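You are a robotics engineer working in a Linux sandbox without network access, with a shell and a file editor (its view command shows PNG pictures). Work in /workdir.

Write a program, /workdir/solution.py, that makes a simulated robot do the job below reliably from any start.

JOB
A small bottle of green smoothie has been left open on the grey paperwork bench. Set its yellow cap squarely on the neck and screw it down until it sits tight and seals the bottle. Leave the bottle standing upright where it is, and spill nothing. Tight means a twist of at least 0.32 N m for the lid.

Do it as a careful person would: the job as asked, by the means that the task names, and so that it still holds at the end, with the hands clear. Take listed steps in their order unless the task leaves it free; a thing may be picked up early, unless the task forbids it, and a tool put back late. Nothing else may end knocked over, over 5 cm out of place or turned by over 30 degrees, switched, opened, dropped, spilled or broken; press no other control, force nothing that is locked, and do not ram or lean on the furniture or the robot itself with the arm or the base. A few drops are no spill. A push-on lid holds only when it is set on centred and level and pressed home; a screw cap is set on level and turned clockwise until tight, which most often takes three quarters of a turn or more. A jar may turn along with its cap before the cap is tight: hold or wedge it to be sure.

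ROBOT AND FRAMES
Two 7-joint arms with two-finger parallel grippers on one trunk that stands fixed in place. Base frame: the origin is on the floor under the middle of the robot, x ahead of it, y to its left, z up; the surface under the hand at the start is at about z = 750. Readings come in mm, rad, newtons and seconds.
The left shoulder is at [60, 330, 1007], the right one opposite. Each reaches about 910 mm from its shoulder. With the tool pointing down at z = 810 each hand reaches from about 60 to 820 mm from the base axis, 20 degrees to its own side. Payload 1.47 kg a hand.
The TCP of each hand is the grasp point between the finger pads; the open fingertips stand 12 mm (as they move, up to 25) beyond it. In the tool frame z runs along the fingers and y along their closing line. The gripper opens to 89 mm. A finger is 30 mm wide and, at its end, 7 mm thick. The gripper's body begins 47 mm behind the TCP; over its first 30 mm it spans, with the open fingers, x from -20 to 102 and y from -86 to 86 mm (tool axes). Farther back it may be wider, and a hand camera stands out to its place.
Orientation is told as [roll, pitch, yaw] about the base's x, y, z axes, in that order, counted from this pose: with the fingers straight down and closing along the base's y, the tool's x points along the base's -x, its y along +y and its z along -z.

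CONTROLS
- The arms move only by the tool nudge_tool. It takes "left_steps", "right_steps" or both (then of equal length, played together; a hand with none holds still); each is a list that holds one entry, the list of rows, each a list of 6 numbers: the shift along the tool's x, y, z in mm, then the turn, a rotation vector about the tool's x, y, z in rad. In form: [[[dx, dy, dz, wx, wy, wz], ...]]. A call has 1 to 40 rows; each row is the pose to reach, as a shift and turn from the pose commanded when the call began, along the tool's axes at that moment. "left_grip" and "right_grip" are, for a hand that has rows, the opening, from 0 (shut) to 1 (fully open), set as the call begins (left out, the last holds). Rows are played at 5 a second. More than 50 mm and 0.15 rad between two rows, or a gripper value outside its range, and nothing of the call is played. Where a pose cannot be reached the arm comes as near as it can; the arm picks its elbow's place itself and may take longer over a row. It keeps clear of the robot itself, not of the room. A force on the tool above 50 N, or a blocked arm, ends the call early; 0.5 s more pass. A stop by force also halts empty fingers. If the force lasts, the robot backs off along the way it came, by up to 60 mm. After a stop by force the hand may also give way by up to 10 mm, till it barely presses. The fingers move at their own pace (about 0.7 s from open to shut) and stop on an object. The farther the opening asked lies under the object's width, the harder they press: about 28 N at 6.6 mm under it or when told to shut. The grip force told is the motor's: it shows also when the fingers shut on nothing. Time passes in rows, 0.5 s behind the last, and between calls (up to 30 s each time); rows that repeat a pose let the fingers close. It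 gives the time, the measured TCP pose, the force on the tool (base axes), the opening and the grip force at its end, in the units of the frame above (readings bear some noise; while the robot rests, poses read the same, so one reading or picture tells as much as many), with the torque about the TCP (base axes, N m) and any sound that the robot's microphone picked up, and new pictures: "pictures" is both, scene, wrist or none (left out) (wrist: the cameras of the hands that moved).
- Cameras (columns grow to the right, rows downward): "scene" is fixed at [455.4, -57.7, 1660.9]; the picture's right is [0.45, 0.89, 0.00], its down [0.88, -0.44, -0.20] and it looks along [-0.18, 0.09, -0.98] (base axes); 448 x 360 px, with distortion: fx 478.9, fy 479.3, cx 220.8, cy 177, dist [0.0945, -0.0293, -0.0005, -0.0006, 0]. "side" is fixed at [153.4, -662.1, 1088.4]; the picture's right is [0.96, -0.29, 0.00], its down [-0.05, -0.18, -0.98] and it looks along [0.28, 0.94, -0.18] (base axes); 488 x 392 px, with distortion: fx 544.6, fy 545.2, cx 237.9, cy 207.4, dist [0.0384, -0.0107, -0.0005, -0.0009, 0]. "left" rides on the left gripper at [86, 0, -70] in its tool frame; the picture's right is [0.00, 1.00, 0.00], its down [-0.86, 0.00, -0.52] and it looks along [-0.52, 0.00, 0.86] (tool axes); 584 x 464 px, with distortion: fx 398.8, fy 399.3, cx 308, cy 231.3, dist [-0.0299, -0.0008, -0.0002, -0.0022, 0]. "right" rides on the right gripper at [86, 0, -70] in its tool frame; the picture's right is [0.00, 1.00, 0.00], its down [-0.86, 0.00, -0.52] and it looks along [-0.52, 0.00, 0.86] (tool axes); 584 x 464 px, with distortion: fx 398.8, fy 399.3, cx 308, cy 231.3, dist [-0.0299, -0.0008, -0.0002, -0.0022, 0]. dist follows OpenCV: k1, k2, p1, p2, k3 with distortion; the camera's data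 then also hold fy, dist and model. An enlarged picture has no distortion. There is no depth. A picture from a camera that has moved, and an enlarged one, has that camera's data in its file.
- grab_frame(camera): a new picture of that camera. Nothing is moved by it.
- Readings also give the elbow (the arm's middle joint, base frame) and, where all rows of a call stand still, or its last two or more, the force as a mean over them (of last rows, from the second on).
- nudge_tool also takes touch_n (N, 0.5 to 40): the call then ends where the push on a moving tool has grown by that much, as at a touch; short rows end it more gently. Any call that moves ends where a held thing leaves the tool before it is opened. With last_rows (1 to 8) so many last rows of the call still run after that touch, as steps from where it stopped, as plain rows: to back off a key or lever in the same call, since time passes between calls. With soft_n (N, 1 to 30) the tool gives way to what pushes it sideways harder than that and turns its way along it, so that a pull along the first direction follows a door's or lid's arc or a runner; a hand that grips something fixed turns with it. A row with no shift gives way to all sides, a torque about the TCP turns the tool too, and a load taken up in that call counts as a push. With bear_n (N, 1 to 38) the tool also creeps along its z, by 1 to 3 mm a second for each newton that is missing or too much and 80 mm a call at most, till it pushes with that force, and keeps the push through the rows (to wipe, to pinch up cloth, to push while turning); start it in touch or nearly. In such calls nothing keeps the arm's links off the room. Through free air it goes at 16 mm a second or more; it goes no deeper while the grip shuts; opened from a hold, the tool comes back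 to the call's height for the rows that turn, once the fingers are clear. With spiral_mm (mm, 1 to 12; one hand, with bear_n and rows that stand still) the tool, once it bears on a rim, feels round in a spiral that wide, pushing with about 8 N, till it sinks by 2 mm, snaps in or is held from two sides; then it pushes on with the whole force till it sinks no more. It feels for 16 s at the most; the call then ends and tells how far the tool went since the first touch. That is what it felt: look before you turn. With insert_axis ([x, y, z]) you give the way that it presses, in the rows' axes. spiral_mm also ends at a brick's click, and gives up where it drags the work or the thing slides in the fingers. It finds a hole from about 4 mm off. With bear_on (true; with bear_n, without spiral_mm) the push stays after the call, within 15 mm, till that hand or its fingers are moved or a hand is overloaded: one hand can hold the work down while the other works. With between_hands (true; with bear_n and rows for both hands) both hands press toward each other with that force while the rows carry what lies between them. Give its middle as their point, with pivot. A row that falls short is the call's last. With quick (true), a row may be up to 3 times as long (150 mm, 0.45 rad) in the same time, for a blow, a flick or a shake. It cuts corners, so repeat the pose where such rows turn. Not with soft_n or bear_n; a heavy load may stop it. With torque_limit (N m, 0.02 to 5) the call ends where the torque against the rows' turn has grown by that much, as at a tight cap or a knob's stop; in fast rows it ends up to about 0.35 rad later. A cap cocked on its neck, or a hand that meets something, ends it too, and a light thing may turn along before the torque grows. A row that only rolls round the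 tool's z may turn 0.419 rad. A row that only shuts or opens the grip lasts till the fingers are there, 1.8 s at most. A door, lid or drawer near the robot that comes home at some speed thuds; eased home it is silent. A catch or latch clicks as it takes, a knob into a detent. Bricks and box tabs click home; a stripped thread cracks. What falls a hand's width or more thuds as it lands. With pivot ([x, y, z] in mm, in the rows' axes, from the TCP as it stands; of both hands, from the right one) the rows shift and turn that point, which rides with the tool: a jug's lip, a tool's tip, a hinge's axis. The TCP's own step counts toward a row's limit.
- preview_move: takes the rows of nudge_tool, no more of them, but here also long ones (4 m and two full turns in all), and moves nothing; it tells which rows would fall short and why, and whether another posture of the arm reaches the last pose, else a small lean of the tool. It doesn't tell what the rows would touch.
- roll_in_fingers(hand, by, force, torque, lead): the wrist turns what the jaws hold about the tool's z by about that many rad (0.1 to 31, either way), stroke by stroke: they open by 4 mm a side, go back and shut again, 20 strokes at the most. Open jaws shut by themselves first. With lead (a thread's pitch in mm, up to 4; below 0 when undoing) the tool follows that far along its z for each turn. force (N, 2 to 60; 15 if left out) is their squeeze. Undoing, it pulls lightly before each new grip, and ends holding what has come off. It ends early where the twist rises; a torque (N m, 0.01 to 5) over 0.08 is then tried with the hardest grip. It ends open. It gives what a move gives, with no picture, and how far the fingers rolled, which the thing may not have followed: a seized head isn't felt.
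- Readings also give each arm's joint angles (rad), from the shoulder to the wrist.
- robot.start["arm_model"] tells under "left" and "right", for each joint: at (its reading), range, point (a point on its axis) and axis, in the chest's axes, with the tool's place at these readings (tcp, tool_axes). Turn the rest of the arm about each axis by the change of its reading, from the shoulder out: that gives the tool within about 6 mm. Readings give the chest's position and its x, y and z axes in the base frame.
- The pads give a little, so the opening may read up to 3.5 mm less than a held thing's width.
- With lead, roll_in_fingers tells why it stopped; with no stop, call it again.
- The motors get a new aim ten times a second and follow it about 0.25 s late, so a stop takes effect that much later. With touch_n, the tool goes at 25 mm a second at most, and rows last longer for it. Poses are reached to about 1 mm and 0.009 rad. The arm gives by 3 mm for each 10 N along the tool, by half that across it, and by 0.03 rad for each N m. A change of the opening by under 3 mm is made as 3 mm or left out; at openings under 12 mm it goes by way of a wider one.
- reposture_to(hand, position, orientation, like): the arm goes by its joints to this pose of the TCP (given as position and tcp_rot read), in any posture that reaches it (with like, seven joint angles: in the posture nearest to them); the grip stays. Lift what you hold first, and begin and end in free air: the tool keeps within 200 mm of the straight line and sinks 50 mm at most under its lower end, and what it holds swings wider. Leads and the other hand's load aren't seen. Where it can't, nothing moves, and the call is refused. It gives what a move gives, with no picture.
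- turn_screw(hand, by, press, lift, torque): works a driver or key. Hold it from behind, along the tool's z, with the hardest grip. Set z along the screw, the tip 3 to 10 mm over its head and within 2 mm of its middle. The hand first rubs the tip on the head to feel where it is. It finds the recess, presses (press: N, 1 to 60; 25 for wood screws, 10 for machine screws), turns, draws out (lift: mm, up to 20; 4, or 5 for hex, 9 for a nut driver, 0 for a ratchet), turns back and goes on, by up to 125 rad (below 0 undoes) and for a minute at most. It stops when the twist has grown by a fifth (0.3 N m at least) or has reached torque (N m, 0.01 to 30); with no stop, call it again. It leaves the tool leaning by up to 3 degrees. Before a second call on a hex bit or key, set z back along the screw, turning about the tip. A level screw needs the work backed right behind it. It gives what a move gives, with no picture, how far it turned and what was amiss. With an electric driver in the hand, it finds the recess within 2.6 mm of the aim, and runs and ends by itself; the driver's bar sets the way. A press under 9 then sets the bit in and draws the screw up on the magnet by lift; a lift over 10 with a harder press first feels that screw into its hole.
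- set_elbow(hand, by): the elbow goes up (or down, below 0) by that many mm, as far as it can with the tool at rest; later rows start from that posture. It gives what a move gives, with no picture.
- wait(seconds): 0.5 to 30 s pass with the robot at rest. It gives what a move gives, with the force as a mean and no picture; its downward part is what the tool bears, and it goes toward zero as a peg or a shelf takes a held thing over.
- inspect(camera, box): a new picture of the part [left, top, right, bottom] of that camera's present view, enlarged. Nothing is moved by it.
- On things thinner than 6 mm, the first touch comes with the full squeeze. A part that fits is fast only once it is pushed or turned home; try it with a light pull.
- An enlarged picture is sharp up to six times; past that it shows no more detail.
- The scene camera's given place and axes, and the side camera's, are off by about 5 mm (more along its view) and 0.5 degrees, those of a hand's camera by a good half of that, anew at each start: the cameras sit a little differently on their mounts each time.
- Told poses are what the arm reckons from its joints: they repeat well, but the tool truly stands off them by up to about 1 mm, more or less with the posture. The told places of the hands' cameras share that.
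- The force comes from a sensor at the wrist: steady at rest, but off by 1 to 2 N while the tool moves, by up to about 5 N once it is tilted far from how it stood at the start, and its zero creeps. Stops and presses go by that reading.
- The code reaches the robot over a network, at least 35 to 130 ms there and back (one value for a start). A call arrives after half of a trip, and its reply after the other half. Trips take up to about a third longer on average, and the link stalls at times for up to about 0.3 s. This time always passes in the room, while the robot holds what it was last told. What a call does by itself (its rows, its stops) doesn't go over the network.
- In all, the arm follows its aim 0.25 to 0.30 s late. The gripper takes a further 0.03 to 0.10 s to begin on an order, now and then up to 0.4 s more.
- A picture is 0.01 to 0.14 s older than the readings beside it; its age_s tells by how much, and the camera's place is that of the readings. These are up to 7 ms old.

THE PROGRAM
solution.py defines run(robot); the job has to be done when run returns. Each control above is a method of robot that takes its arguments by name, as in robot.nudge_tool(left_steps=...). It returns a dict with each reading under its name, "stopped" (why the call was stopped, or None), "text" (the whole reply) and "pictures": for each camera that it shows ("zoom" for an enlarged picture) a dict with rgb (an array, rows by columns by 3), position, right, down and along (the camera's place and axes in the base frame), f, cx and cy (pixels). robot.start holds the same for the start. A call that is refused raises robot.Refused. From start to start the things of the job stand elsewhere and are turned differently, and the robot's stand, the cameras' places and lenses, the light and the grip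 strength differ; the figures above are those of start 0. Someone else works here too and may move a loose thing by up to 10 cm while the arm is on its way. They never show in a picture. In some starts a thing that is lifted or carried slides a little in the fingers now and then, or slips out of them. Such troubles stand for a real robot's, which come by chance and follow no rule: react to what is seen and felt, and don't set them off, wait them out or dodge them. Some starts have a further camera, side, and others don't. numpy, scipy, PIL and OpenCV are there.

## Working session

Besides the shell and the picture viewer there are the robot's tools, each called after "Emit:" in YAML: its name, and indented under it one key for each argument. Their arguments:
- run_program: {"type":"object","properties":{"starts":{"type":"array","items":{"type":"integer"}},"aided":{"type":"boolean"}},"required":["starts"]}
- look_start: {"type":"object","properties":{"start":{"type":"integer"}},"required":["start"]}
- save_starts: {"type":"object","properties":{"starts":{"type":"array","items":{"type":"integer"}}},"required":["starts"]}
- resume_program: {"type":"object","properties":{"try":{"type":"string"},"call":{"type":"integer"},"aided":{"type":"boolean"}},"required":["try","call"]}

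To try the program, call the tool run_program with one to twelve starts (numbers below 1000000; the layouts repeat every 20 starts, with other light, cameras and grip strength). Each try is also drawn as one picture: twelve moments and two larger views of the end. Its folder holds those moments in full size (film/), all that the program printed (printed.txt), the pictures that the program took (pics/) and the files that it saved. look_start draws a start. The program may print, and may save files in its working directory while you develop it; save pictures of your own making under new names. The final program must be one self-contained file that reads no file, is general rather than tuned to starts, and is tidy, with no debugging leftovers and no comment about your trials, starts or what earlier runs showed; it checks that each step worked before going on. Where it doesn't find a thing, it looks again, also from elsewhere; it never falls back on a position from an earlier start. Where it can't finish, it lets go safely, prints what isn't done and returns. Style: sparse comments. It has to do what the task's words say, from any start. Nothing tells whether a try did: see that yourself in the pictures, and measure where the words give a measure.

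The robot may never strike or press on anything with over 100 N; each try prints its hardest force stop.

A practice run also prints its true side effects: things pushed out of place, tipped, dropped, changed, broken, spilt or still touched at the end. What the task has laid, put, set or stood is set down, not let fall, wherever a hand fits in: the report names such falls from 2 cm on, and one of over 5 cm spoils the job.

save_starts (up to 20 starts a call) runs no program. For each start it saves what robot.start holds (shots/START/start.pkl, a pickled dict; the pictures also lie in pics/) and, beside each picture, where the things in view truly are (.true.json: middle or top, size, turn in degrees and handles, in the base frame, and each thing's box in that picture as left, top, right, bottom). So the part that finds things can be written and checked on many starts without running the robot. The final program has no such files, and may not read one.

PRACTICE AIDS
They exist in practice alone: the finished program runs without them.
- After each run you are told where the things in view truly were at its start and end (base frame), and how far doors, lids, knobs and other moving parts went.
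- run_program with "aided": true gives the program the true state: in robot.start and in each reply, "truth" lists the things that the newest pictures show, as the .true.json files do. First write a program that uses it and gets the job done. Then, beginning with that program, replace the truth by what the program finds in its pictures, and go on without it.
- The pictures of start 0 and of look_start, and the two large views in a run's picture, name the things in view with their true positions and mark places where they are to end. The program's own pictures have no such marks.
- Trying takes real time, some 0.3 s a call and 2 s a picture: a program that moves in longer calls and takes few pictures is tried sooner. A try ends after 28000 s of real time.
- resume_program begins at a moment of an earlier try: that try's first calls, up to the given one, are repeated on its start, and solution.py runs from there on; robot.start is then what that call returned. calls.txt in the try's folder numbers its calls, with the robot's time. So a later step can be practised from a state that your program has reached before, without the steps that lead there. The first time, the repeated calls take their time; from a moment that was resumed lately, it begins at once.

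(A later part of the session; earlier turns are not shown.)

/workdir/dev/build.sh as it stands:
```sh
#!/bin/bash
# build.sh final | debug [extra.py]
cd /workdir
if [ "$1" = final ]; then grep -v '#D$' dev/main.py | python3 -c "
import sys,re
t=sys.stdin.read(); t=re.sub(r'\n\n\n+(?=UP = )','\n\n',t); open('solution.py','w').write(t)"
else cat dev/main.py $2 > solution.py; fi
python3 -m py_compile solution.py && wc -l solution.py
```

Emit:
run_program:
  starts: [40,41,42,43,44,45,46,47,48,49,50,51]

```text
start 40: the program ran to its end; ended at 95 s after 78 calls; force stops 0; side effects: none; picture: runs/027_start40/film.png
truly, at the start (base frame, mm): smoothie bottle middle [485.0, 32.0, 824.0], turned -86.0 degrees; lid middle [440.0, -60.0, 757.0], turned -180.0 degrees; training certificate middle [625.0, 230.0, 750.0], its own corners [[524.0, 309.0, 751.0], [517.0, 161.0, 750.0], [726.0, 151.0, 750.0], [733.0, 299.0, 750.0]], 100% lying open; set of contract pages middle [625.0, 60.0, 752.0], turned -92.0 degrees; training certificate middle [625.0, 395.0, 750.0], its own corners [[518.0, 467.0, 750.0], [522.0, 319.0, 750.0], [732.0, 323.0, 750.0], [728.0, 471.0, 751.0]], 100% lying open; printing calculator zero key middle [755.0, 35.0, 785.0], slid to -0.0 (shut 0.0, open 2.0); set of order forms middle [625.0, -110.0, 752.0], turned -88.0 degrees
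truly, at the end (base frame, mm): smoothie bottle middle [485.0, 32.0, 824.0], turned -86.0 degrees; lid middle [485.0, 32.0, 894.0], turned -84.0 degrees; set of contract pages middle [625.0, 60.0, 752.0], turned -92.0 degrees; training certificate middle [625.0, 230.0, 750.0], its own corners [[524.0, 309.0, 751.0], [517.0, 161.0, 750.0], [726.0, 151.0, 750.0], [733.0, 299.0, 750.0]], 100% lying open; set of order forms middle [625.0, -110.0, 752.0], turned -88.0 degrees; printing calculator zero key middle [755.0, 35.0, 785.0], slid to -0.0 (shut 0.0, open 2.0); printing calculator total key middle [755.0, 10.0, 785.0], slid to -0.0 (shut 0.0, open 2.0); training certificate middle [625.0, 395.0, 750.0], its own corners [[518.0, 467.0, 750.0], [522.0, 319.0, 750.0], [732.0, 323.0, 750.0], [728.0, 471.0, 751.0]], 100% lying open; set of invoices middle [625.0, -280.0, 756.0], turned -90.0 degrees; set of invoices middle [625.0, -280.0, 752.0], turned -92.0 degrees; printing calculator power switch middle [759.0, -87.0, 787.0], turned to -12.0 degrees (shut -12.0, open 12.0); label printer middle [865.0, 200.0, 792.0], turned -90.0 degrees
truly, parts that move: printing calculator zero key slides from 0 (shut) to 2 (open) mm: -0 at the start, -0 to -0 on the way, -0 at the end; label printer print key slides from 0 (shut) to 2 (open) mm: -0 at the start, -0 to -0 on the way, -0 at the end; printing calculator total key slides from 0 (shut) to 2 (open) mm: -0 at the start, -0 to -0 on the way, -0 at the end; printing calculator one key slides from 0 (shut) to 2 (open) mm: -0 at the start, -0 to -0 on the way, -0 at the end; printing calculator two key slides from 0 (shut) to 2 (open) mm: -0 at the start, -0 to -0 on the way, -0 at the end; printing calculator four key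 slides from 0 (shut) to 2 (open) mm: -0 at the start, -0 to -0 on the way, -0 at the end; printing calculator three key slides from 0 (shut) to 2 (open) mm: -0 at the start, -0 to -0 on the way, -0 at the end; printing calculator five key slides from 0 (shut) to 2 (open) mm: -0 at the start, -0 to -0 on the way, -0 at the end
The cap is screwed tight at 0.58 N m.

start 41: the program ran to its end; ended at 95 s after 78 calls; force stops 0; side effects: none; picture: runs/027_start41/film.png
truly, at the start (base frame, mm): smoothie bottle middle [442.0, 24.0, 824.0], turned 111.0 degrees; lid middle [440.0, -60.0, 757.0], turned 180.0 degrees; set of invoices middle [625.0, -280.0, 756.0], turned -90.0 degrees; set of invoices middle [625.0, -280.0, 752.0], turned -92.0 degrees; set of order forms middle [625.0, -110.0, 752.0], turned -88.0 degrees; set of contract pages middle [625.0, 60.0, 752.0], turned -92.0 degrees
truly, at the end (base frame, mm): smoothie bottle middle [444.0, 23.0, 824.0], turned 112.0 degrees; lid middle [444.0, 23.0, 894.0], turned -80.0 degrees; set of contract pages middle [625.0, 60.0, 752.0], turned -92.0 degrees; training certificate middle [625.0, 230.0, 750.0], its own corners [[524.0, 309.0, 751.0], [517.0, 161.0, 750.0], [726.0, 151.0, 750.0], [734.0, 298.0, 750.0]], 100% lying open; set of order forms middle [625.0, -110.0, 752.0], turned -88.0 degrees; printing calculator zero key middle [755.0, 35.0, 785.0], slid to -0.0 (shut 0.0, open 2.0); printing calculator total key middle [755.0, 10.0, 785.0], slid to -0.0 (shut 0.0, open 2.0); training certificate middle [625.0, 395.0, 750.0], its own corners [[519.0, 466.0, 750.0], [522.0, 318.0, 750.0], [732.0, 323.0, 750.0], [728.0, 471.0, 751.0]], 100% lying open; set of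 invoices middle [625.0, -280.0, 756.0], turned -90.0 degrees; set of invoices middle [625.0, -280.0, 752.0], turned -92.0 degrees; printing calculator one key middle [780.0, 35.0, 785.0], slid to -0.0 (shut 0.0, open 2.0); label printer print key middle [833.0, 147.0, 838.0], slid to -0.0 (shut 0.0, open 2.0); printing calculator two key middle [780.0, 10.0, 785.0], slid to -0.0 (shut 0.0, open 2.0); printing calculator three key middle [780.0, -15.0, 785.0], slid to -0.0 (shut 0.0, open 2.0); printing calculator power switch middle [759.0, -87.0, 787.0], turned to -12.0 degrees (shut -12.0, open 12.0); printing calculator plus key middle [780.0, -40.0, 785.0], slid to -0.0 (shut 0.0, open 2.0)
truly, parts that move: printing calculator zero key slides from 0 (shut) to 2 (open) mm: -0 at the start, -0 to -0 on the way, -0 at the end; label printer print key slides from 0 (shut) to 2 (open) mm: -0 at the start, -0 to -0 on the way, -0 at the end; printing calculator total key slides from 0 (shut) to 2 (open) mm: -0 at the start, -0 to -0 on the way, -0 at the end; printing calculator one key slides from 0 (shut) to 2 (open) mm: -0 at the start, -0 to -0 on the way, -0 at the end; printing calculator two key slides from 0 (shut) to 2 (open) mm: -0 at the start, -0 to -0 on the way, -0 at the end; printing calculator four key slides from 0 (shut) to 2 (open) mm: -0 at the start, -0 to -0 on the way, -0 at the end; printing calculator three key slides from 0 (shut) to 2 (open) mm: -0 at the start, -0 to -0 on the way, -0 at the end; printing calculator five key slides from 0 (shut) to 2 (open) mm: -0 at the start, -0 to -0 on the way, -0 at the end
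The cap is screwed tight at 0.50 N m.

start 42: the program ran to its end; ended at 99 s after 76 calls; force stops 0; side effects: none; picture: runs/027_start42/film.png
truly, at the start (base frame, mm): smoothie bottle middle [418.0, 9.0, 824.0], turned -5.0 degrees; lid middle [440.0, -110.0, 757.0], turned 180.0 degrees; set of order forms middle [625.0, -160.0, 752.0], turned -88.0 degrees; training certificate middle [625.0, 180.0, 750.0], its own corners [[524.0, 259.0, 751.0], [517.0, 111.0, 750.0], [726.0, 101.0, 750.0], [734.0, 248.0, 750.0]], 100% lying open; set of invoices middle [625.0, -330.0, 756.0], turned -90.0 degrees; set of invoices middle [625.0, -330.0, 752.0], turned -92.0 degrees; training certificate middle [625.0, 345.0, 750.0], its own corners [[519.0, 416.0, 750.0], [522.0, 268.0, 750.0], [732.0, 273.0, 750.0], [728.0, 421.0, 751.0]], 100% lying open; set of contract pages middle [625.0, 10.0, 752.0], turned -92.0 degrees; printing calculator power switch middle [759.0, -137.0, 787.0], turned to -12.0 degrees (shut -12.0, open 12.0)
truly, at the end (base frame, mm): smoothie bottle middle [419.0, 8.0, 824.0], turned -3.0 degrees; lid middle [419.0, 8.0, 894.0], turned -80.0 degrees; training certificate middle [625.0, 180.0, 750.0], its own corners [[524.0, 259.0, 751.0], [517.0, 111.0, 750.0], [726.0, 101.0, 750.0], [734.0, 248.0, 750.0]], 100% lying open; set of contract pages middle [625.0, 10.0, 752.0], turned -92.0 degrees; set of order forms middle [625.0, -160.0, 752.0], turned -88.0 degrees; training certificate middle [625.0, 345.0, 750.0], its own corners [[519.0, 416.0, 750.0], [522.0, 268.0, 750.0], [732.0, 273.0, 750.0], [728.0, 421.0, 751.0]], 100% lying open; set of invoices middle [625.0, -330.0, 756.0], turned -90.0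 degrees; set of invoices middle [625.0, -330.0, 752.0], turned -92.0 degrees
truly, parts that move: printing calculator power switch turns from -12 (shut) to 12 (open) degrees: -12 at the start, -12 to -12 on the way, -12 at the end; printing calculator zero key slides from 0 (shut) to 2 (open) mm: -0 at the start, -0 to -0 on the way, -0 at the end; label printer print key slides from 0 (shut) to 2 (open) mm: -0 at the start, -0 to -0 on the way, -0 at the end; printing calculator total key slides from 0 (shut) to 2 (open) mm: -0 at the start, -0 to -0 on the way, -0 at the end; printing calculator one key slides from 0 (shut) to 2 (open) mm: -0 at the start, -0 to -0 on the way, -0 at the end; printing calculator two key slides from 0 (shut) to 2 (open) mm: -0 at the start, -0 to -0 on the way, -0 at the end; printing calculator four key slides from 0 (shut) to 2 (open) mm: -0 at the start, -0 to -0 on the way, -0 at the end; printing calculator three key slides from 0 (shut) to 2 (open) mm: -0 at the start, -0 to -0 on the way, -0 at the end
The cap is screwed tight at 0.48 N m.

start 43: the program ran to its end; ended at 90 s after 77 calls; force stops 0; side effects: none; picture: runs/027_start43/film.png
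truly, at the start (base frame, mm): smoothie bottle middle [435.0, 79.0, 824.0], turned -53.0 degrees; lid middle [440.0, -60.0, 757.0], turned 180.0 degrees; training certificate middle [625.0, 230.0, 750.0], its own corners [[524.0, 309.0, 751.0], [517.0, 161.0, 750.0], [726.0, 151.0, 750.0], [734.0, 298.0, 750.0]], 100% lying open; training certificate middle [625.0, 395.0, 750.0], its own corners [[519.0, 466.0, 750.0], [522.0, 318.0, 750.0], [732.0, 323.0, 750.0], [728.0, 471.0, 751.0]], 100% lying open; set of contract pages middle [625.0, 60.0, 752.0], turned -92.0 degrees; set of order forms middle [625.0, -110.0, 752.0], turned -88.0 degrees; pencil middle [622.0, 540.0, 753.0], turned -179.0 degrees
truly, at the end (base frame, mm): smoothie bottle middle [435.0, 79.0, 824.0], turned -57.0 degrees; lid middle [435.0, 79.0, 894.0], turned -87.0 degrees; training certificate middle [625.0, 230.0, 750.0], its own corners [[524.0, 309.0, 751.0], [517.0, 161.0, 750.0], [726.0, 151.0, 750.0], [734.0, 298.0, 750.0]], 100% lying open; set of contract pages middle [625.0, 60.0, 752.0], turned -92.0 degrees; set of order forms middle [625.0, -110.0, 752.0], turned -88.0 degrees; training certificate middle [625.0, 395.0, 750.0], its own corners [[519.0, 466.0, 750.0], [522.0, 318.0, 750.0], [732.0, 323.0, 750.0], [728.0, 471.0, 751.0]], 100% lying open; set of invoices middle [625.0, -280.0, 756.0], turned -90.0 degrees; set of invoices middle [625.0, -280.0, 752.0], turned -92.0 degrees
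truly, parts that move: label printer print key slides from 0 (shut) to 2 (open) mm: -0 at the start, -0 to -0 on the way, -0 at the end; printing calculator zero key slides from 0 (shut) to 2 (open) mm: -0 at the start, -0 to -0 on the way, -0 at the end; printing calculator total key slides from 0 (shut) to 2 (open) mm: -0 at the start, -0 to -0 on the way, -0 at the end; printing calculator one key slides from 0 (shut) to 2 (open) mm: -0 at the start, -0 to -0 on the way, -0 at the end; printing calculator two key slides from 0 (shut) to 2 (open) mm: -0 at the start, -0 to -0 on the way, -0 at the end; printing calculator four key slides from 0 (shut) to 2 (open) mm: -0 at the start, -0 to -0 on the way, -0 at the end; printing calculator three key slides from 0 (shut) to 2 (open) mm: -0 at the start, -0 to -0 on the way, -0 at the end; printing calculator five key slides from 0 (shut) to 2 (open) mm: -0 at the start, -0 to -0 on the way, -0 at the end
The cap is screwed tight at 0.55 N m.

start 44: the program ran to its end; ended at 96 s after 76 calls; force stops 0; side effects: none; picture: runs/027_start44/film.png
truly, at the start (base frame, mm): smoothie bottle middle [449.0, 66.0, 824.0], turned -79.0 degrees; lid middle [440.0, -110.0, 757.0], turned 180.0 degrees; set of order forms middle [625.0, -160.0, 752.0], turned -88.0 degrees; set of invoices middle [625.0, -330.0, 756.0], turned -90.0 degrees; set of invoices middle [625.0, -330.0, 752.0], turned -92.0 degrees; set of contract pages middle [625.0, 10.0, 752.0], turned -92.0 degrees; training certificate middle [625.0, 180.0, 750.0], its own corners [[524.0, 259.0, 751.0], [517.0, 111.0, 750.0], [726.0, 101.0, 750.0], [734.0, 248.0, 750.0]], 100% lying open; printing calculator power switch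 middle [759.0, -137.0, 787.0], turned to -12.0 degrees (shut -12.0, open 12.0); printing calculator total key middle [755.0, -40.0, 785.0], slid to -0.0 (shut 0.0, open 2.0)
truly, at the end (base frame, mm): smoothie bottle middle [451.0, 64.0, 824.0], turned -79.0 degrees; lid middle [451.0, 64.0, 894.0], turned -80.0 degrees; training certificate middle [625.0, 180.0, 750.0], its own corners [[524.0, 259.0, 751.0], [517.0, 111.0, 750.0], [726.0, 101.0, 750.0], [734.0, 248.0, 750.0]], 100% lying open; training certificate middle [625.0, 345.0, 750.0], its own corners [[519.0, 416.0, 750.0], [522.0, 268.0, 750.0], [732.0, 273.0, 750.0], [728.0, 421.0, 751.0]], 100% lying open; set of contract pages middle [625.0, 10.0, 752.0], turned -92.0 degrees; set of order forms middle [625.0, -160.0, 752.0], turned -88.0 degrees; printing calculator total key middle [755.0, -40.0, 785.0], slid to -0.0 (shut 0.0, open 2.0); printing calculator zero key middle [755.0, -15.0, 785.0], slid to -0.0 (shut 0.0, open 2.0); label printer print key middle [833.0, 97.0, 838.0], slid to -0.0 (shut 0.0, open 2.0); printing calculator power switch middle [759.0, -137.0, 787.0], turned to -12.0 degrees (shut -12.0, open 12.0); pencil middle [622.0, 490.0, 753.0], turned -179.0 degrees; printing calculator three key middle [780.0, -65.0, 785.0], slid to -0.0 (shut 0.0, open 2.0); printing calculator two key middle [780.0, -40.0, 785.0], slid to -0.0 (shut 0.0, open 2.0); printing calculator plus key middle [780.0, -90.0, 785.0], slid to -0.0 (shut 0.0, open 2.0); printing calculator one key middle [780.0, -15.0, 785.0], slid to -0.0 (shut 0.0, open 2.0); set of invoices middle [625.0, -330.0, 756.0], turned -90.0 degrees
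truly, parts that move: printing calculator power switch turns from -12 (shut) to 12 (open) degrees: -12 at the start, -12 to -12 on the way, -12 at the end; printing calculator total key slides from 0 (shut) to 2 (open) mm: -0 at the start, -0 to -0 on the way, -0 at the end; label printer print key slides from 0 (shut) to 2 (open) mm: -0 at the start, -0 to -0 on the way, -0 at the end; printing calculator zero key slides from 0 (shut) to 2 (open) mm: -0 at the start, -0 to -0 on the way, -0 at the end; printing calculator one key slides from 0 (shut) to 2 (open) mm: -0 at the start, -0 to -0 on the way, -0 at the end; printing calculator two key slides from 0 (shut) to 2 (open) mm: -0 at the start, -0 to -0 on the way, -0 at the end; printing calculator four key slides from 0 (shut) to 2 (open) mm: -0 at the start, -0 to -0 on the way, -0 at the end; printing calculator three key slides from 0 (shut) to 2 (open) mm: -0 at the start, -0 to -0 on the way, -0 at the end
The cap is screwed tight at 0.48 N m.

start 45: the program ran to its end; ended at 99 s after 77 calls; force stops 0; side effects: none; picture: runs/027_start45/film.png
truly, at the start (base frame, mm): smoothie bottle middle [493.0, -16.0, 824.0], turned 124.0 degrees; lid middle [490.0, -110.0, 757.0], turned -180.0 degrees
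truly, at the end (base frame, mm): smoothie bottle middle [492.0, -17.0, 824.0], turned 125.0 degrees; lid middle [492.0, -17.0, 894.0], turned -81.0 degrees; training certificate middle [675.0, 180.0, 750.0], its own corners [[574.0, 259.0, 751.0], [567.0, 111.0, 750.0], [776.0, 101.0, 750.0], [783.0, 249.0, 750.0]], 100% lying open; set of contract pages middle [675.0, 10.0, 752.0], turned -92.0 degrees; set of order forms middle [675.0, -160.0, 752.0], turned -88.0 degrees; training certificate middle [675.0, 345.0, 750.0], its own corners [[568.0, 417.0, 750.0], [572.0, 269.0, 750.0], [782.0, 273.0, 750.0], [778.0, 421.0, 751.0]], 100% lying open; printing calculator zero key middle [805.0, -15.0, 785.0], slid to -0.0 (shut 0.0, open 2.0); set of invoices middle [675.0, -330.0, 756.0], turned -90.0 degrees; printing calculator total key middle [805.0, -40.0, 785.0], slid to -0.0 (shut 0.0, open 2.0); set of invoices middle [675.0, -330.0, 752.0], turned -92.0 degrees; printing calculator one key middle [830.0, -15.0, 785.0], slid to -0.0 (shut 0.0, open 2.0); printing calculator two key middle [830.0, -40.0, 785.0], slid to -0.0 (shut 0.0, open 2.0)
truly, parts that move: printing calculator zero key slides from 0 (shut) to 2 (open) mm: -0 at the start, -0 to -0 on the way, -0 at the end; label printer print key slides from 0 (shut) to 2 (open) mm: -0 at the start, -0 to -0 on the way, -0 at the end; printing calculator total key slides from 0 (shut) to 2 (open) mm: -0 at the start, -0 to -0 on the way, -0 at the end; printing calculator one key slides from 0 (shut) to 2 (open) mm: -0 at the start, -0 to -0 on the way, -0 at the end; printing calculator two key slides from 0 (shut) to 2 (open) mm: -0 at the start, -0 to -0 on the way, -0 at the end; printing calculator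 four key slides from 0 (shut) to 2 (open) mm: -0 at the start, -0 to -0 on the way, -0 at the end; printing calculator three key slides from 0 (shut) to 2 (open) mm: -0 at the start, -0 to -0 on the way, -0 at the end; printing calculator five key slides from 0 (shut) to 2 (open) mm: -0 at the start, -0 to -0 on the way, -0 at the end
The cap is screwed tight at 0.48 N m.

start 46: the program ran to its end; ended at 94 s after 77 calls; force stops 0; side effects: none; picture: runs/027_start46/film.png
truly, at the start (base frame, mm): smoothie bottle middle [392.0, -26.0, 824.0], turned -45.0 degrees; lid middle [440.0, -110.0, 757.0], turned 180.0 degrees; set of order forms middle [625.0, -160.0, 752.0], turned -88.0 degrees; set of invoices middle [625.0, -330.0, 756.0], turned -90.0 degrees; set of invoices middle [625.0, -330.0, 752.0], turned -92.0 degrees; training certificate middle [625.0, 180.0, 750.0], its own corners [[524.0, 259.0, 751.0], [517.0, 111.0, 750.0], [726.0, 101.0, 750.0], [734.0, 248.0, 750.0]], 100% lying open; set of contract pages middle [625.0, 10.0, 752.0], turned -92.0 degrees
truly, at the end (base frame, mm): smoothie bottle middle [393.0, -27.0, 824.0], turned -44.0 degrees; lid middle [393.0, -27.0, 894.0], turned -80.0 degrees; set of contract pages middle [625.0, 10.0, 752.0], turned -92.0 degrees; training certificate middle [625.0, 180.0, 750.0], its own corners [[524.0, 259.0, 751.0], [517.0, 111.0, 750.0], [726.0, 101.0, 750.0], [734.0, 248.0, 750.0]], 100% lying open; set of order forms middle [625.0, -160.0, 752.0], turned -88.0 degrees; printing calculator zero key middle [755.0, -15.0, 785.0], slid to -0.0 (shut 0.0, open 2.0); printing calculator total key middle [755.0, -40.0, 785.0], slid to -0.0 (shut 0.0, open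 2.0); training certificate middle [625.0, 345.0, 750.0], its own corners [[519.0, 416.0, 750.0], [522.0, 268.0, 750.0], [732.0, 273.0, 750.0], [728.0, 421.0, 751.0]], 100% lying open; set of invoices middle [625.0, -330.0, 756.0], turned -90.0 degrees; set of invoices middle [625.0, -330.0, 752.0], turned -92.0 degrees; printing calculator one key middle [780.0, -15.0, 785.0], slid to -0.0 (shut 0.0, open 2.0); printing calculator two key middle [780.0, -40.0, 785.0], slid to -0.0 (shut 0.0, open 2.0); printing calculator three key middle [780.0, -65.0, 785.0], slid to -0.0 (shut 0.0, open 2.0); label printer print key middle [833.0, 97.0, 838.0], slid to -0.0 (shut 0.0, open 2.0); printing calculator four key middle [805.0, -15.0, 785.0], slid to -0.0 (shut 0.0, open 2.0); printing calculator plus key middle [780.0, -90.0, 785.0], slid to -0.0 (shut 0.0, open 2.0)
truly, parts that move: printing calculator zero key slides from 0 (shut) to 2 (open) mm: -0 at the start, -0 to -0 on the way, -0 at the end; printing calculator total key slides from 0 (shut) to 2 (open) mm: -0 at the start, -0 to -0 on the way, -0 at the end; label printer print key slides from 0 (shut) to 2 (open) mm: -0 at the start, -0 to -0 on the way, -0 at the end; printing calculator one key slides from 0 (shut) to 2 (open) mm: -0 at the start, -0 to -0 on the way, -0 at the end; printing calculator two key slides from 0 (shut) to 2 (open) mm: -0 at the start, -0 to -0 on the way, -0 at the end; printing calculator four key slides from 0 (shut) to 2 (open) mm: -0 at the start, -0 to -0 on the way, -0 at the end; printing calculator three key slides from 0 (shut) to 2 (open) mm: -0 at the start, -0 to -0 on the way, -0 at the end; printing calculator five key slides from 0 (shut) to 2 (open) mm: -0 at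 the start, -0 to -0 on the way, -0 at the end
The cap is screwed tight at 0.50 N m.

start 47: the program ran to its end; ended at 100 s after 77 calls; force stops 0; side effects: none; picture: runs/027_start47/film.png
truly, at the start (base frame, mm): smoothie bottle middle [377.0, 83.0, 824.0], turned -34.0 degrees; lid middle [440.0, -60.0, 757.0], turned -180.0 degrees; set of order forms middle [625.0, -110.0, 752.0], turned -88.0 degrees; set of contract pages middle [625.0, 60.0, 752.0], turned -92.0 degrees; set of invoices middle [625.0, -280.0, 756.0], turned -90.0 degrees; set of invoices middle [625.0, -280.0, 752.0], turned -92.0 degrees
truly, at the end (base frame, mm): smoothie bottle middle [375.0, 83.0, 824.0], turned -35.0 degrees; lid middle [375.0, 83.0, 894.0], turned -84.0 degrees; training certificate middle [625.0, 230.0, 750.0], its own corners [[524.0, 309.0, 751.0], [517.0, 161.0, 750.0], [726.0, 151.0, 750.0], [733.0, 299.0, 750.0]], 100% lying open; set of contract pages middle [625.0, 60.0, 752.0], turned -92.0 degrees; training certificate middle [625.0, 395.0, 750.0], its own corners [[518.0, 467.0, 750.0], [522.0, 319.0, 750.0], [732.0, 323.0, 750.0], [728.0, 471.0, 751.0]], 100% lying open; set of order forms middle [625.0, -110.0, 752.0], turned -88.0 degrees
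truly, parts that move: printing calculator zero key slides from 0 (shut) to 2 (open) mm: -0 at the start, -0 to -0 on the way, -0 at the end; label printer print key slides from 0 (shut) to 2 (open) mm: -0 at the start, -0 to -0 on the way, -0 at the end; printing calculator total key slides from 0 (shut) to 2 (open) mm: -0 at the start, -0 to -0 on the way, -0 at the end; printing calculator one key slides from 0 (shut) to 2 (open) mm: -0 at the start, -0 to -0 on the way, -0 at the end; printing calculator two key slides from 0 (shut) to 2 (open) mm: -0 at the start, -0 to -0 on the way, -0 at the end; printing calculator four key slides from 0 (shut) to 2 (open) mm: -0 at the start, -0 to -0 on the way, -0 at the end; printing calculator three key slides from 0 (shut) to 2 (open) mm: -0 at the start, -0 to -0 on the way, -0 at the end; printing calculator five key slides from 0 (shut) to 2 (open) mm: -0 at the start, -0 to -0 on the way, -0 at the end
The cap is screwed tight at 0.56 N m.

start 48: the program ran to its end; ended at 130 s after 110 calls; force stops 0; side effects: none; picture: runs/027_start48/film.png
truly, at the start (base frame, mm): smoothie bottle middle [443.0, 46.0, 824.0], turned -151.0 degrees; lid middle [440.0, -60.0, 757.0], turned 180.0 degrees; set of order forms middle [625.0, -110.0, 752.0], turned -88.0 degrees; set of invoices middle [625.0, -280.0, 756.0], turned -90.0 degrees; set of invoices middle [625.0, -280.0, 752.0], turned -92.0 degrees
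truly, at the end (base frame, mm): smoothie bottle middle [444.0, 45.0, 824.0], turned -148.0 degrees; lid middle [444.0, 45.0, 894.0], turned -78.0 degrees; training certificate middle [625.0, 230.0, 750.0], its own corners [[524.0, 309.0, 751.0], [517.0, 161.0, 750.0], [726.0, 151.0, 750.0], [734.0, 298.0, 750.0]], 100% lying open; set of contract pages middle [625.0, 60.0, 752.0], turned -92.0 degrees; set of order forms middle [625.0, -110.0, 752.0], turned -88.0 degrees; training certificate middle [625.0, 395.0, 750.0], its own corners [[519.0, 466.0, 750.0], [522.0, 318.0, 750.0], [732.0, 323.0, 750.0], [728.0, 471.0, 751.0]], 100% lying open; printing calculator zero key middle [755.0, 35.0, 785.0], slid to -0.0 (shut 0.0, open 2.0); printing calculator total key middle [755.0, 10.0, 785.0], slid to -0.0 (shut 0.0, open 2.0); printing calculator one key middle [780.0, 35.0, 785.0], slid to -0.0 (shut 0.0, open 2.0); label printer print key middle [833.0, 147.0, 838.0], slid to -0.0 (shut 0.0, open 2.0); set of invoices middle [625.0, -280.0, 756.0], turned -90.0 degrees; set of invoices middle [625.0, -280.0, 752.0], turned -92.0 degrees; printing calculator two key middle [780.0, 10.0, 785.0], slid to -0.0 (shut 0.0, open 2.0); printing calculator power switch middle [759.0, -87.0, 787.0], turned to -12.0 degrees (shut -12.0, open 12.0); printing calculator three key middle [780.0, -15.0, 785.0], slid to -0.0 (shut 0.0, open 2.0); printing calculator four key middle [805.0, 35.0, 785.0], slid to -0.0 (shut 0.0, open 2.0)
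truly, parts that move: printing calculator zero key slides from 0 (shut) to 2 (open) mm: -0 at the start, -0 to -0 on the way, -0 at the end; label printer print key slides from 0 (shut) to 2 (open) mm: -0 at the start, -0 to -0 on the way, -0 at the end; printing calculator total key slides from 0 (shut) to 2 (open) mm: -0 at the start, -0 to -0 on the way, -0 at the end; printing calculator one key slides from 0 (shut) to 2 (open) mm: -0 at the start, -0 to -0 on the way, -0 at the end; printing calculator two key slides from 0 (shut) to 2 (open) mm: -0 at the start, -0 to -0 on the way, -0 at the end; printing calculator four key slides from 0 (shut) to 2 (open) mm: -0 at the start, -0 to -0 on the way, -0 at the end; printing calculator three key slides from 0 (shut) to 2 (open) mm: -0 at the start, -0 to -0 on the way, -0 at the end; printing calculator five key slides from 0 (shut) to 2 (open) mm: -0 at the start, -0 to -0 on the way, -0 at the end
The cap is screwed tight at 0.59 N m.

start 49: the program ran to its end; ended at 106 s after 87 calls; force stops 0; side effects: none; picture: runs/027_start49/film.png
truly, at the start (base frame, mm): smoothie bottle middle [491.0, 79.0, 824.0], turned 137.0 degrees; lid middle [490.0, -60.0, 757.0], turned 180.0 degrees; set of order forms middle [675.0, -110.0, 752.0], turned -88.0 degrees; set of invoices middle [675.0, -280.0, 756.0], turned -90.0 degrees; set of invoices middle [675.0, -280.0, 752.0], turned -92.0 degrees; set of contract pages middle [675.0, 60.0, 752.0], turned -92.0 degrees
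truly, at the end (base frame, mm): smoothie bottle middle [493.0, 78.0, 824.0], turned 136.0 degrees; lid middle [493.0, 78.0, 894.0], turned -84.0 degrees; training certificate middle [675.0, 230.0, 750.0], its own corners [[574.0, 309.0, 751.0], [567.0, 161.0, 750.0], [776.0, 151.0, 750.0], [784.0, 298.0, 750.0]], 100% lying open; set of contract pages middle [675.0, 60.0, 752.0], turned -92.0 degrees; set of order forms middle [675.0, -110.0, 752.0], turned -88.0 degrees; training certificate middle [675.0, 395.0, 750.0], its own corners [[569.0, 466.0, 750.0], [572.0, 318.0, 750.0], [782.0, 323.0, 750.0], [778.0, 471.0, 751.0]], 100% lying open; printing calculator zero key middle [805.0, 35.0, 785.0], slid to -0.0 (shut 0.0, open 2.0); printing calculator total key middle [805.0, 10.0, 785.0], slid to -0.0 (shut 0.0, open 2.0); printing calculator power switch middle [809.0, -87.0, 787.0], turned to -12.0 degrees (shut -12.0, open 12.0); set of invoices middle [675.0, -280.0, 756.0], turned -90.0 degrees; printing calculator one key middle [830.0, 35.0, 785.0], slid to -0.0 (shut 0.0, open 2.0); set of invoices middle [675.0, -280.0, 752.0], turned -92.0 degrees; printing calculator plus key middle [830.0, -40.0, 785.0], slid to -0.0 (shut 0.0, open 2.0); printing calculator three key middle [830.0, -15.0, 785.0], slid to -0.0 (shut 0.0, open 2.0); printing calculator two key middle [830.0, 10.0, 785.0], slid to -0.0 (shut 0.0, open 2.0)
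truly, parts that move: label printer print key slides from 0 (shut) to 2 (open) mm: -0 at the start, -0 to -0 on the way, -0 at the end; printing calculator zero key slides from 0 (shut) to 2 (open) mm: -0 at the start, -0 to -0 on the way, -0 at the end; printing calculator total key slides from 0 (shut) to 2 (open) mm: -0 at the start, -0 to -0 on the way, -0 at the end; printing calculator one key slides from 0 (shut) to 2 (open) mm: -0 at the start, -0 to -0 on the way, -0 at the end; printing calculator two key slides from 0 (shut) to 2 (open) mm: -0 at the start, -0 to -0 on the way, -0 at the end; printing calculator four key slides from 0 (shut) to 2 (open) mm: -0 at the start, -0 to -0 on the way, -0 at the end; printing calculator three key slides from 0 (shut) to 2 (open) mm: -0 at the start, -0 to -0 on the way, -0 at the end; printing calculator five key slides from 0 (shut) to 2 (open) mm: -0 at the start, -0 to -0 on the way, -0 at the end
The cap is screwed tight at 0.56 N m.

start 50: the program ran to its end; ended at 92 s after 76 calls; force stops 0; side effects: none; picture: runs/027_start50/film.png
truly, at the start (base frame, mm): smoothie bottle middle [353.0, 42.0, 824.0], turned 6.0 degrees; lid middle [390.0, -110.0, 757.0], turned -180.0 degrees; set of order forms middle [575.0, -160.0, 752.0], turned -88.0 degrees; training certificate middle [575.0, 180.0, 750.0], its own corners [[474.0, 259.0, 751.0], [467.0, 111.0, 750.0], [676.0, 101.0, 750.0], [683.0, 249.0, 750.0]], 100% lying open
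truly, at the end (base frame, mm): smoothie bottle middle [355.0, 41.0, 824.0], turned 7.0 degrees; lid middle [355.0, 41.0, 894.0], turned -80.0 degrees; training certificate middle [575.0, 180.0, 750.0], its own corners [[474.0, 259.0, 751.0], [467.0, 111.0, 750.0], [676.0, 101.0, 750.0], [683.0, 249.0, 750.0]], 100% lying open; set of contract pages middle [575.0, 10.0, 752.0], turned -92.0 degrees; training certificate middle [575.0, 345.0, 750.0], its own corners [[468.0, 417.0, 750.0], [472.0, 269.0, 750.0], [682.0, 273.0, 750.0], [678.0, 421.0, 751.0]], 100% lying open; set of order forms middle [575.0, -160.0, 752.0], turned -88.0 degrees; set of invoices middle [575.0, -330.0, 756.0], turned -90.0 degrees; set of invoices middle [575.0, -330.0, 752.0], turned -92.0 degrees; pencil middle [572.0, 490.0, 753.0], turned -179.0 degrees
truly, parts that move: label printer print key slides from 0 (shut) to 2 (open) mm: -0 at the start, -0 to -0 on the way, -0 at the end; printing calculator zero key slides from 0 (shut) to 2 (open) mm: -0 at the start, -0 to -0 on the way, -0 at the end; printing calculator total key slides from 0 (shut) to 2 (open) mm: -0 at the start, -0 to -0 on the way, -0 at the end; printing calculator one key slides from 0 (shut) to 2 (open) mm: -0 at the start, -0 to -0 on the way, -0 at the end; printing calculator two key slides from 0 (shut) to 2 (open) mm: -0 at the start, -0 to -0 on the way, -0 at the end; printing calculator four key slides from 0 (shut) to 2 (open) mm: -0 at the start, -0 to -0 on the way, -0 at the end; printing calculator three key slides from 0 (shut) to 2 (open) mm: -0 at the start, -0 to -0 on the way, -0 at the end; printing calculator five key slides from 0 (shut) to 2 (open) mm: -0 at the start, -0 to -0 on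 the way, -0 at the end
The cap is screwed tight at 0.52 N m.

start 51: the program ran to its end; ended at 98 s after 77 calls; force stops 0; side effects: none; picture: runs/027_start51/film.png
truly, at the start (base frame, mm): smoothie bottle middle [384.0, 162.0, 824.0], turned -17.0 degrees; lid middle [440.0, -60.0, 757.0], turned 180.0 degrees; training certificate middle [625.0, 395.0, 750.0], its own corners [[519.0, 466.0, 750.0], [522.0, 318.0, 750.0], [732.0, 323.0, 750.0], [728.0, 471.0, 751.0]], 100% lying open; set of order forms middle [625.0, -110.0, 752.0], turned -88.0 degrees; training certificate middle [625.0, 230.0, 750.0], its own corners [[524.0, 309.0, 751.0], [517.0, 161.0, 750.0], [726.0, 151.0, 750.0], [734.0, 298.0, 750.0]], 100% lying open; set of contract pages middle [625.0, 60.0, 752.0], turned -92.0 degrees
truly, at the end (base frame, mm): smoothie bottle middle [382.0, 162.0, 824.0], turned -17.0 degrees; lid middle [382.0, 162.0, 894.0], turned -84.0 degrees; training certificate middle [625.0, 230.0, 750.0], its own corners [[524.0, 309.0, 751.0], [517.0, 161.0, 750.0], [726.0, 151.0, 750.0], [734.0, 298.0, 750.0]], 100% lying open; training certificate middle [625.0, 395.0, 750.0], its own corners [[519.0, 466.0, 750.0], [522.0, 318.0, 750.0], [732.0, 323.0, 750.0], [728.0, 471.0, 751.0]], 100% lying open; set of contract pages middle [625.0, 60.0, 752.0], turned -92.0 degrees; pencil middle [622.0, 540.0, 753.0], turned -179.0 degrees; set of order forms middle [625.0, -110.0, 752.0], turned -88.0 degrees; pencil middle [622.0, 570.0, 753.0], turned 178.0 degrees; pencil middle [622.0, 600.0, 753.0], turned -176.0 degrees
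truly, parts that move: label printer print key slides from 0 (shut) to 2 (open) mm: -0 at the start, -0 to -0 on the way, -0 at the end; printing calculator zero key slides from 0 (shut) to 2 (open) mm: -0 at the start, -0 to -0 on the way, -0 at the end; printing calculator total key slides from 0 (shut) to 2 (open) mm: -0 at the start, -0 to -0 on the way, -0 at the end; printing calculator one key slides from 0 (shut) to 2 (open) mm: -0 at the start, -0 to -0 on the way, -0 at the end; printing calculator two key slides from 0 (shut) to 2 (open) mm: -0 at the start, -0 to -0 on the way, -0 at the end; printing calculator four key slides from 0 (shut) to 2 (open) mm: -0 at the start, -0 to -0 on the way, -0 at the end; printing calculator three key slides from 0 (shut) to 2 (open) mm: -0 at the start, -0 to -0 on the way, -0 at the end; printing calculator plus key slides from 0 (shut) to 2 (open) mm: -0 at the start, -0 to -0 on the way, -0 at the end
The cap is screwed tight at 0.56 N m.
```

View /workdir/runs/027_start48/film.png

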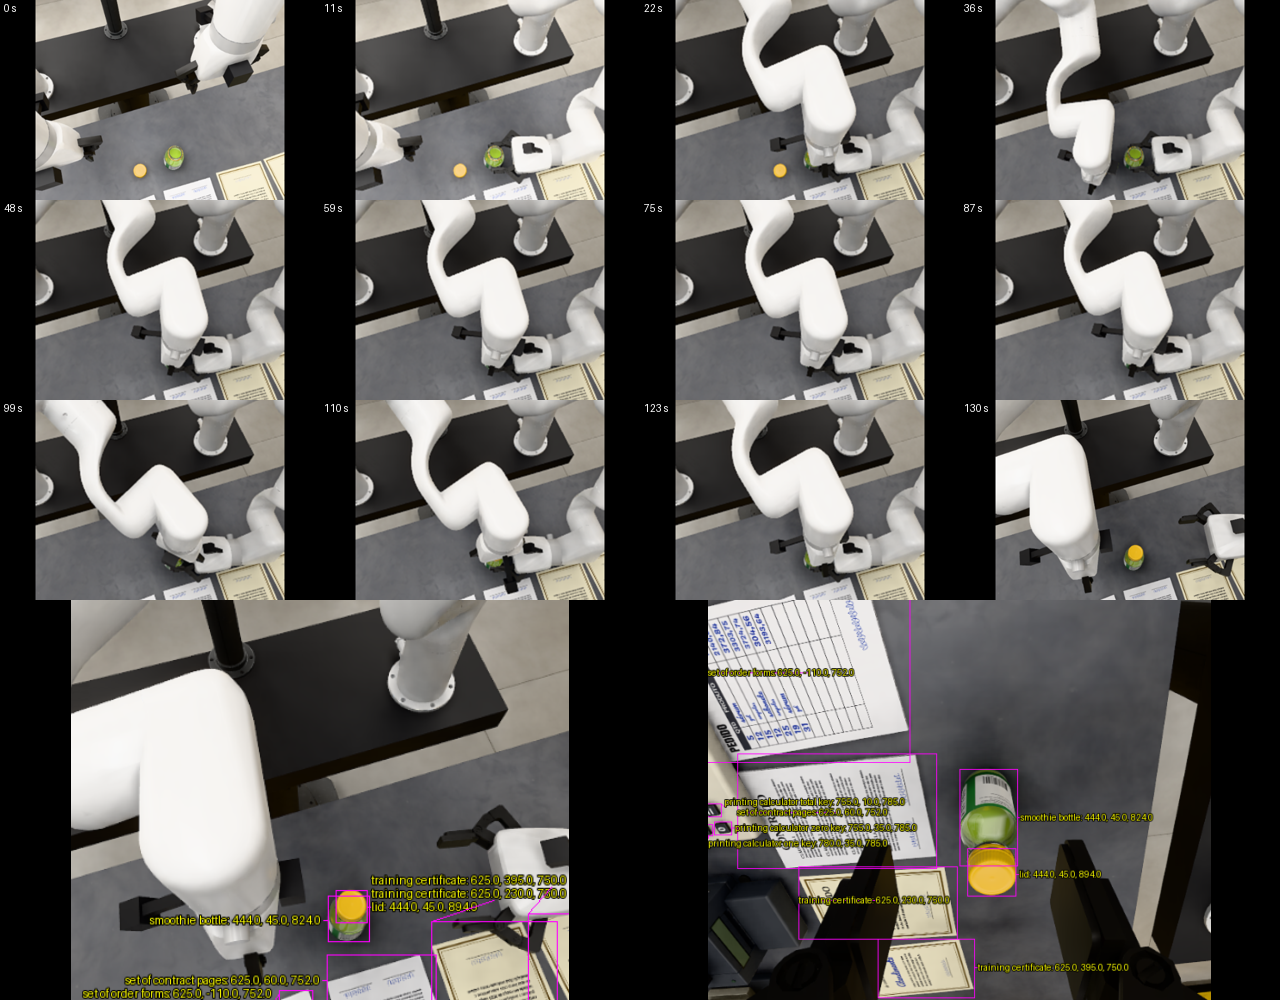

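```bash
cd /workdir; awk '{printf "%s:%s:%s ", $1, $2, substr($4,1,5)}' runs/027_start48/calls.txt; echo; ls runs/027_start48/pics | grep png | tr '\n' ' '; dev/build.sh debug
```

```text
1:2.7:repos 2:2.7:grab_ 3:4.5:nudge 4:4.5:grab_ 5:5.8:nudge 6:5.9:grab_ 7:7.0:nudge 8:7.0:grab_ 9:8.8:nudge 10:8.8:grab_ 11:9.8:nudge 12:11.4:nudge 13:13.0:nudge 14:13.0:grab_ 15:15.4:nudge 16:17.0:nudge 17:18.0:nudge 18:18.0:grab_ 19:20.1:nudge 20:20.2:grab_ 21:22.4:nudge 22:22.4:grab_ 23:23.9:nudge 24:24.0:grab_ 25:24.9:nudge 26:25.1:previ 27:26.1:nudge 28:28.4:nudge 29:28.5:grab_ 30:33.1:nudge 31:33.2:grab_ 32:36.0:nudge 33:36.1:grab_ 34:38.0:nudge 35:39.6:nudge 36:41.4:nudge 37:42.2:nudge 38:42.3:grab_ 39:43.7:nudge 40:43.8:grab_ 41:45.2:nudge 42:45.2:grab_ 43:46.3:nudge 44:48.0:nudge 45:48.8:nudge 46:50.2:nudge 47:51.0:nudge 48:52.4:nudge 49:53.2:nudge 50:54.6:nudge 51:55.4:nudge 52:56.8:nudge 53:57.6:nudge 54:59.0:nudge 55:59.8:nudge 56:61.2:nudge 57:62.0:nudge 58:63.4:nudge 59:64.2:nudge 60:65.6:nudge 61:66.4:nudge 62:67.8:nudge 63:68.6:nudge 64:70.0:nudge 65:70.8:nudge 66:72.2:nudge 67:73.0:nudge 68:74.4:nudge 69:75.2:nudge 70:76.6:nudge 71:77.4:nudge 72:78.8:nudge 73:79.5:nudge 74:81.0:nudge 75:81.8:nudge 76:83.9:nudge 77:83.9:grab_ 78:86.0:nudge 79:86.9:nudge 80:90.5:nudge 81:90.6:grab_ 82:91.8:nudge 83:93.0:nudge 84:94.4:nudge 85:95.8:nudge 86:97.2:nudge 87:98.6:nudge 88:100.0:nudge 89:101.4:nudge 90:102.8:nudge 91:104.2:nudge 92:105.6:nudge 93:107.0:nudge 94:108.4:nudge 95:109.8:nudge 96:111.2:nudge 97:112.6:nudge 98:114.0:nudge 99:115.4:nudge 100:116.8:nudge 101:118.2:nudge 102:119.6:nudge 103:121.4:nudge 104:122.4:nudge 105:123.2:nudge 106:124.8:nudge 107:126.6:nudge 108:128.2:nudge 109:128.3:grab_ 110:130.1:nudge 
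000_left.png 000_right.png 000_scene.png 000_side.png 002_left.png 004_left.png 007_left.png 009_left.png 011_left.png 016_left.png 021_right.png 023_right.png 026_right.png 028_right.png 034_right.png 036_right.png 039_right.png 045_right.png 047_right.png 049_right.png 091_right.png 096_right.png 130_right.png 992 solution.py
```

Emit:
run_program:
  starts: [48,49]
  aided: true

```text
start 48: the program ran to its end; ended at 106 s after 89 calls; force stops 0; side effects: none; picture: runs/028_start48/film.png
truly, at the start (base frame, mm): smoothie bottle middle [443.0, 46.0, 824.0], turned -151.0 degrees; lid middle [440.0, -60.0, 757.0], turned 180.0 degrees; set of order forms middle [625.0, -110.0, 752.0], turned -88.0 degrees; set of invoices middle [625.0, -280.0, 756.0], turned -90.0 degrees; set of invoices middle [625.0, -280.0, 752.0], turned -92.0 degrees
truly, at the end (base frame, mm): smoothie bottle middle [445.0, 45.0, 824.0], turned -148.0 degrees; lid middle [445.0, 45.0, 894.0], turned -79.0 degrees; training certificate middle [625.0, 230.0, 750.0], its own corners [[524.0, 309.0, 751.0], [517.0, 161.0, 750.0], [726.0, 151.0, 750.0], [734.0, 298.0, 750.0]], 100% lying open; set of contract pages middle [625.0, 60.0, 752.0], turned -92.0 degrees; set of order forms middle [625.0, -110.0, 752.0], turned -88.0 degrees; training certificate middle [625.0, 395.0, 750.0], its own corners [[519.0, 466.0, 750.0], [522.0, 318.0, 750.0], [732.0, 323.0, 750.0], [728.0, 471.0, 751.0]], 100% lying open; printing calculator zero key middle [755.0, 35.0, 785.0], slid to -0.0 (shut 0.0, open 2.0); printing calculator total key middle [755.0, 10.0, 785.0], slid to -0.0 (shut 0.0, open 2.0); printing calculator one key middle [780.0, 35.0,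 785.0], slid to -0.0 (shut 0.0, open 2.0); label printer print key middle [833.0, 147.0, 838.0], slid to -0.0 (shut 0.0, open 2.0); set of invoices middle [625.0, -280.0, 756.0], turned -90.0 degrees; set of invoices middle [625.0, -280.0, 752.0], turned -92.0 degrees; printing calculator two key middle [780.0, 10.0, 785.0], slid to -0.0 (shut 0.0, open 2.0); printing calculator power switch middle [759.0, -87.0, 787.0], turned to -12.0 degrees (shut -12.0, open 12.0); printing calculator three key middle [780.0, -15.0, 785.0], slid to -0.0 (shut 0.0, open 2.0); printing calculator four key middle [805.0, 35.0, 785.0], slid to -0.0 (shut 0.0, open 2.0)
truly, parts that move: label printer print key slides from 0 (shut) to 2 (open) mm: -0 at the start, -0 to -0 on the way, -0 at the end; printing calculator zero key slides from 0 (shut) to 2 (open) mm: -0 at the start, -0 to -0 on the way, -0 at the end; printing calculator total key slides from 0 (shut) to 2 (open) mm: -0 at the start, -0 to -0 on the way, -0 at the end; printing calculator one key slides from 0 (shut) to 2 (open) mm: -0 at the start, -0 to -0 on the way, -0 at the end; printing calculator two key slides from 0 (shut) to 2 (open) mm: -0 at the start, -0 to -0 on the way, -0 at the end; printing calculator four key slides from 0 (shut) to 2 (open) mm: -0 at the start, -0 to -0 on the way, -0 at the end; printing calculator three key slides from 0 (shut) to 2 (open) mm: -0 at the start, -0 to -0 on the way, -0 at the end; printing calculator five key slides from 0 (shut) to 2 (open) mm: -0 at the start, -0 to -0 on the way, -0 at the end

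start 49: the program ran to its end; ended at 93 s after 76 calls; force stops 0; side effects: none; picture: runs/028_start49/film.png
truly, at the start (base frame, mm): smoothie bottle middle [491.0, 79.0, 824.0], turned 137.0 degrees; lid middle [490.0, -60.0, 757.0], turned 180.0 degrees; set of order forms middle [675.0, -110.0, 752.0], turned -88.0 degrees; set of invoices middle [675.0, -280.0, 756.0], turned -90.0 degrees; set of invoices middle [675.0, -280.0, 752.0], turned -92.0 degrees; set of contract pages middle [675.0, 60.0, 752.0], turned -92.0 degrees
truly, at the end (base frame, mm): smoothie bottle middle [492.0, 78.0, 824.0], turned 137.0 degrees; lid middle [492.0, 78.0, 894.0], turned -80.0 degrees; training certificate middle [675.0, 230.0, 750.0], its own corners [[574.0, 309.0, 751.0], [567.0, 161.0, 750.0], [776.0, 151.0, 750.0], [784.0, 298.0, 750.0]], 100% lying open; set of contract pages middle [675.0, 60.0, 752.0], turned -92.0 degrees; set of order forms middle [675.0, -110.0, 752.0], turned -88.0 degrees; training certificate middle [675.0, 395.0, 750.0], its own corners [[569.0, 466.0, 750.0], [572.0, 318.0, 750.0], [782.0, 323.0, 750.0], [778.0, 471.0, 751.0]], 100% lying open; printing calculator zero key middle [805.0, 35.0, 785.0], slid to -0.0 (shut 0.0, open 2.0); printing calculator total key middle [805.0, 10.0, 785.0], slid to -0.0 (shut 0.0, open 2.0); printing calculator power switch middle [809.0, -87.0, 787.0], turned to -12.0 degrees (shut -12.0, open 12.0); set of invoices middle [675.0, -280.0, 756.0], turned -90.0 degrees; printing calculator one key middle [830.0, 35.0, 785.0], slid to -0.0 (shut 0.0, open 2.0); set of invoices middle [675.0, -280.0, 752.0], turned -92.0 degrees; printing calculator plus key middle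 [830.0, -40.0, 785.0], slid to -0.0 (shut 0.0, open 2.0); printing calculator three key middle [830.0, -15.0, 785.0], slid to -0.0 (shut 0.0, open 2.0); printing calculator two key middle [830.0, 10.0, 785.0], slid to -0.0 (shut 0.0, open 2.0)
truly, parts that move: label printer print key slides from 0 (shut) to 2 (open) mm: -0 at the start, -0 to -0 on the way, -0 at the end; printing calculator zero key slides from 0 (shut) to 2 (open) mm: -0 at the start, -0 to -0 on the way, -0 at the end; printing calculator total key slides from 0 (shut) to 2 (open) mm: -0 at the start, -0 to -0 on the way, -0 at the end; printing calculator one key slides from 0 (shut) to 2 (open) mm: -0 at the start, -0 to -0 on the way, -0 at the end; printing calculator two key slides from 0 (shut) to 2 (open) mm: -0 at the start, -0 to -0 on the way, -0 at the end; printing calculator four key slides from 0 (shut) to 2 (open) mm: -0 at the start, -0 to -0 on the way, -0 at the end; printing calculator three key slides from 0 (shut) to 2 (open) mm: -0 at the start, -0 to -0 on the way, -0 at the end; printing calculator five key slides from 0 (shut) to 2 (open) mm: -0 at the start, -0 to -0 on the way, -0 at the end
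```

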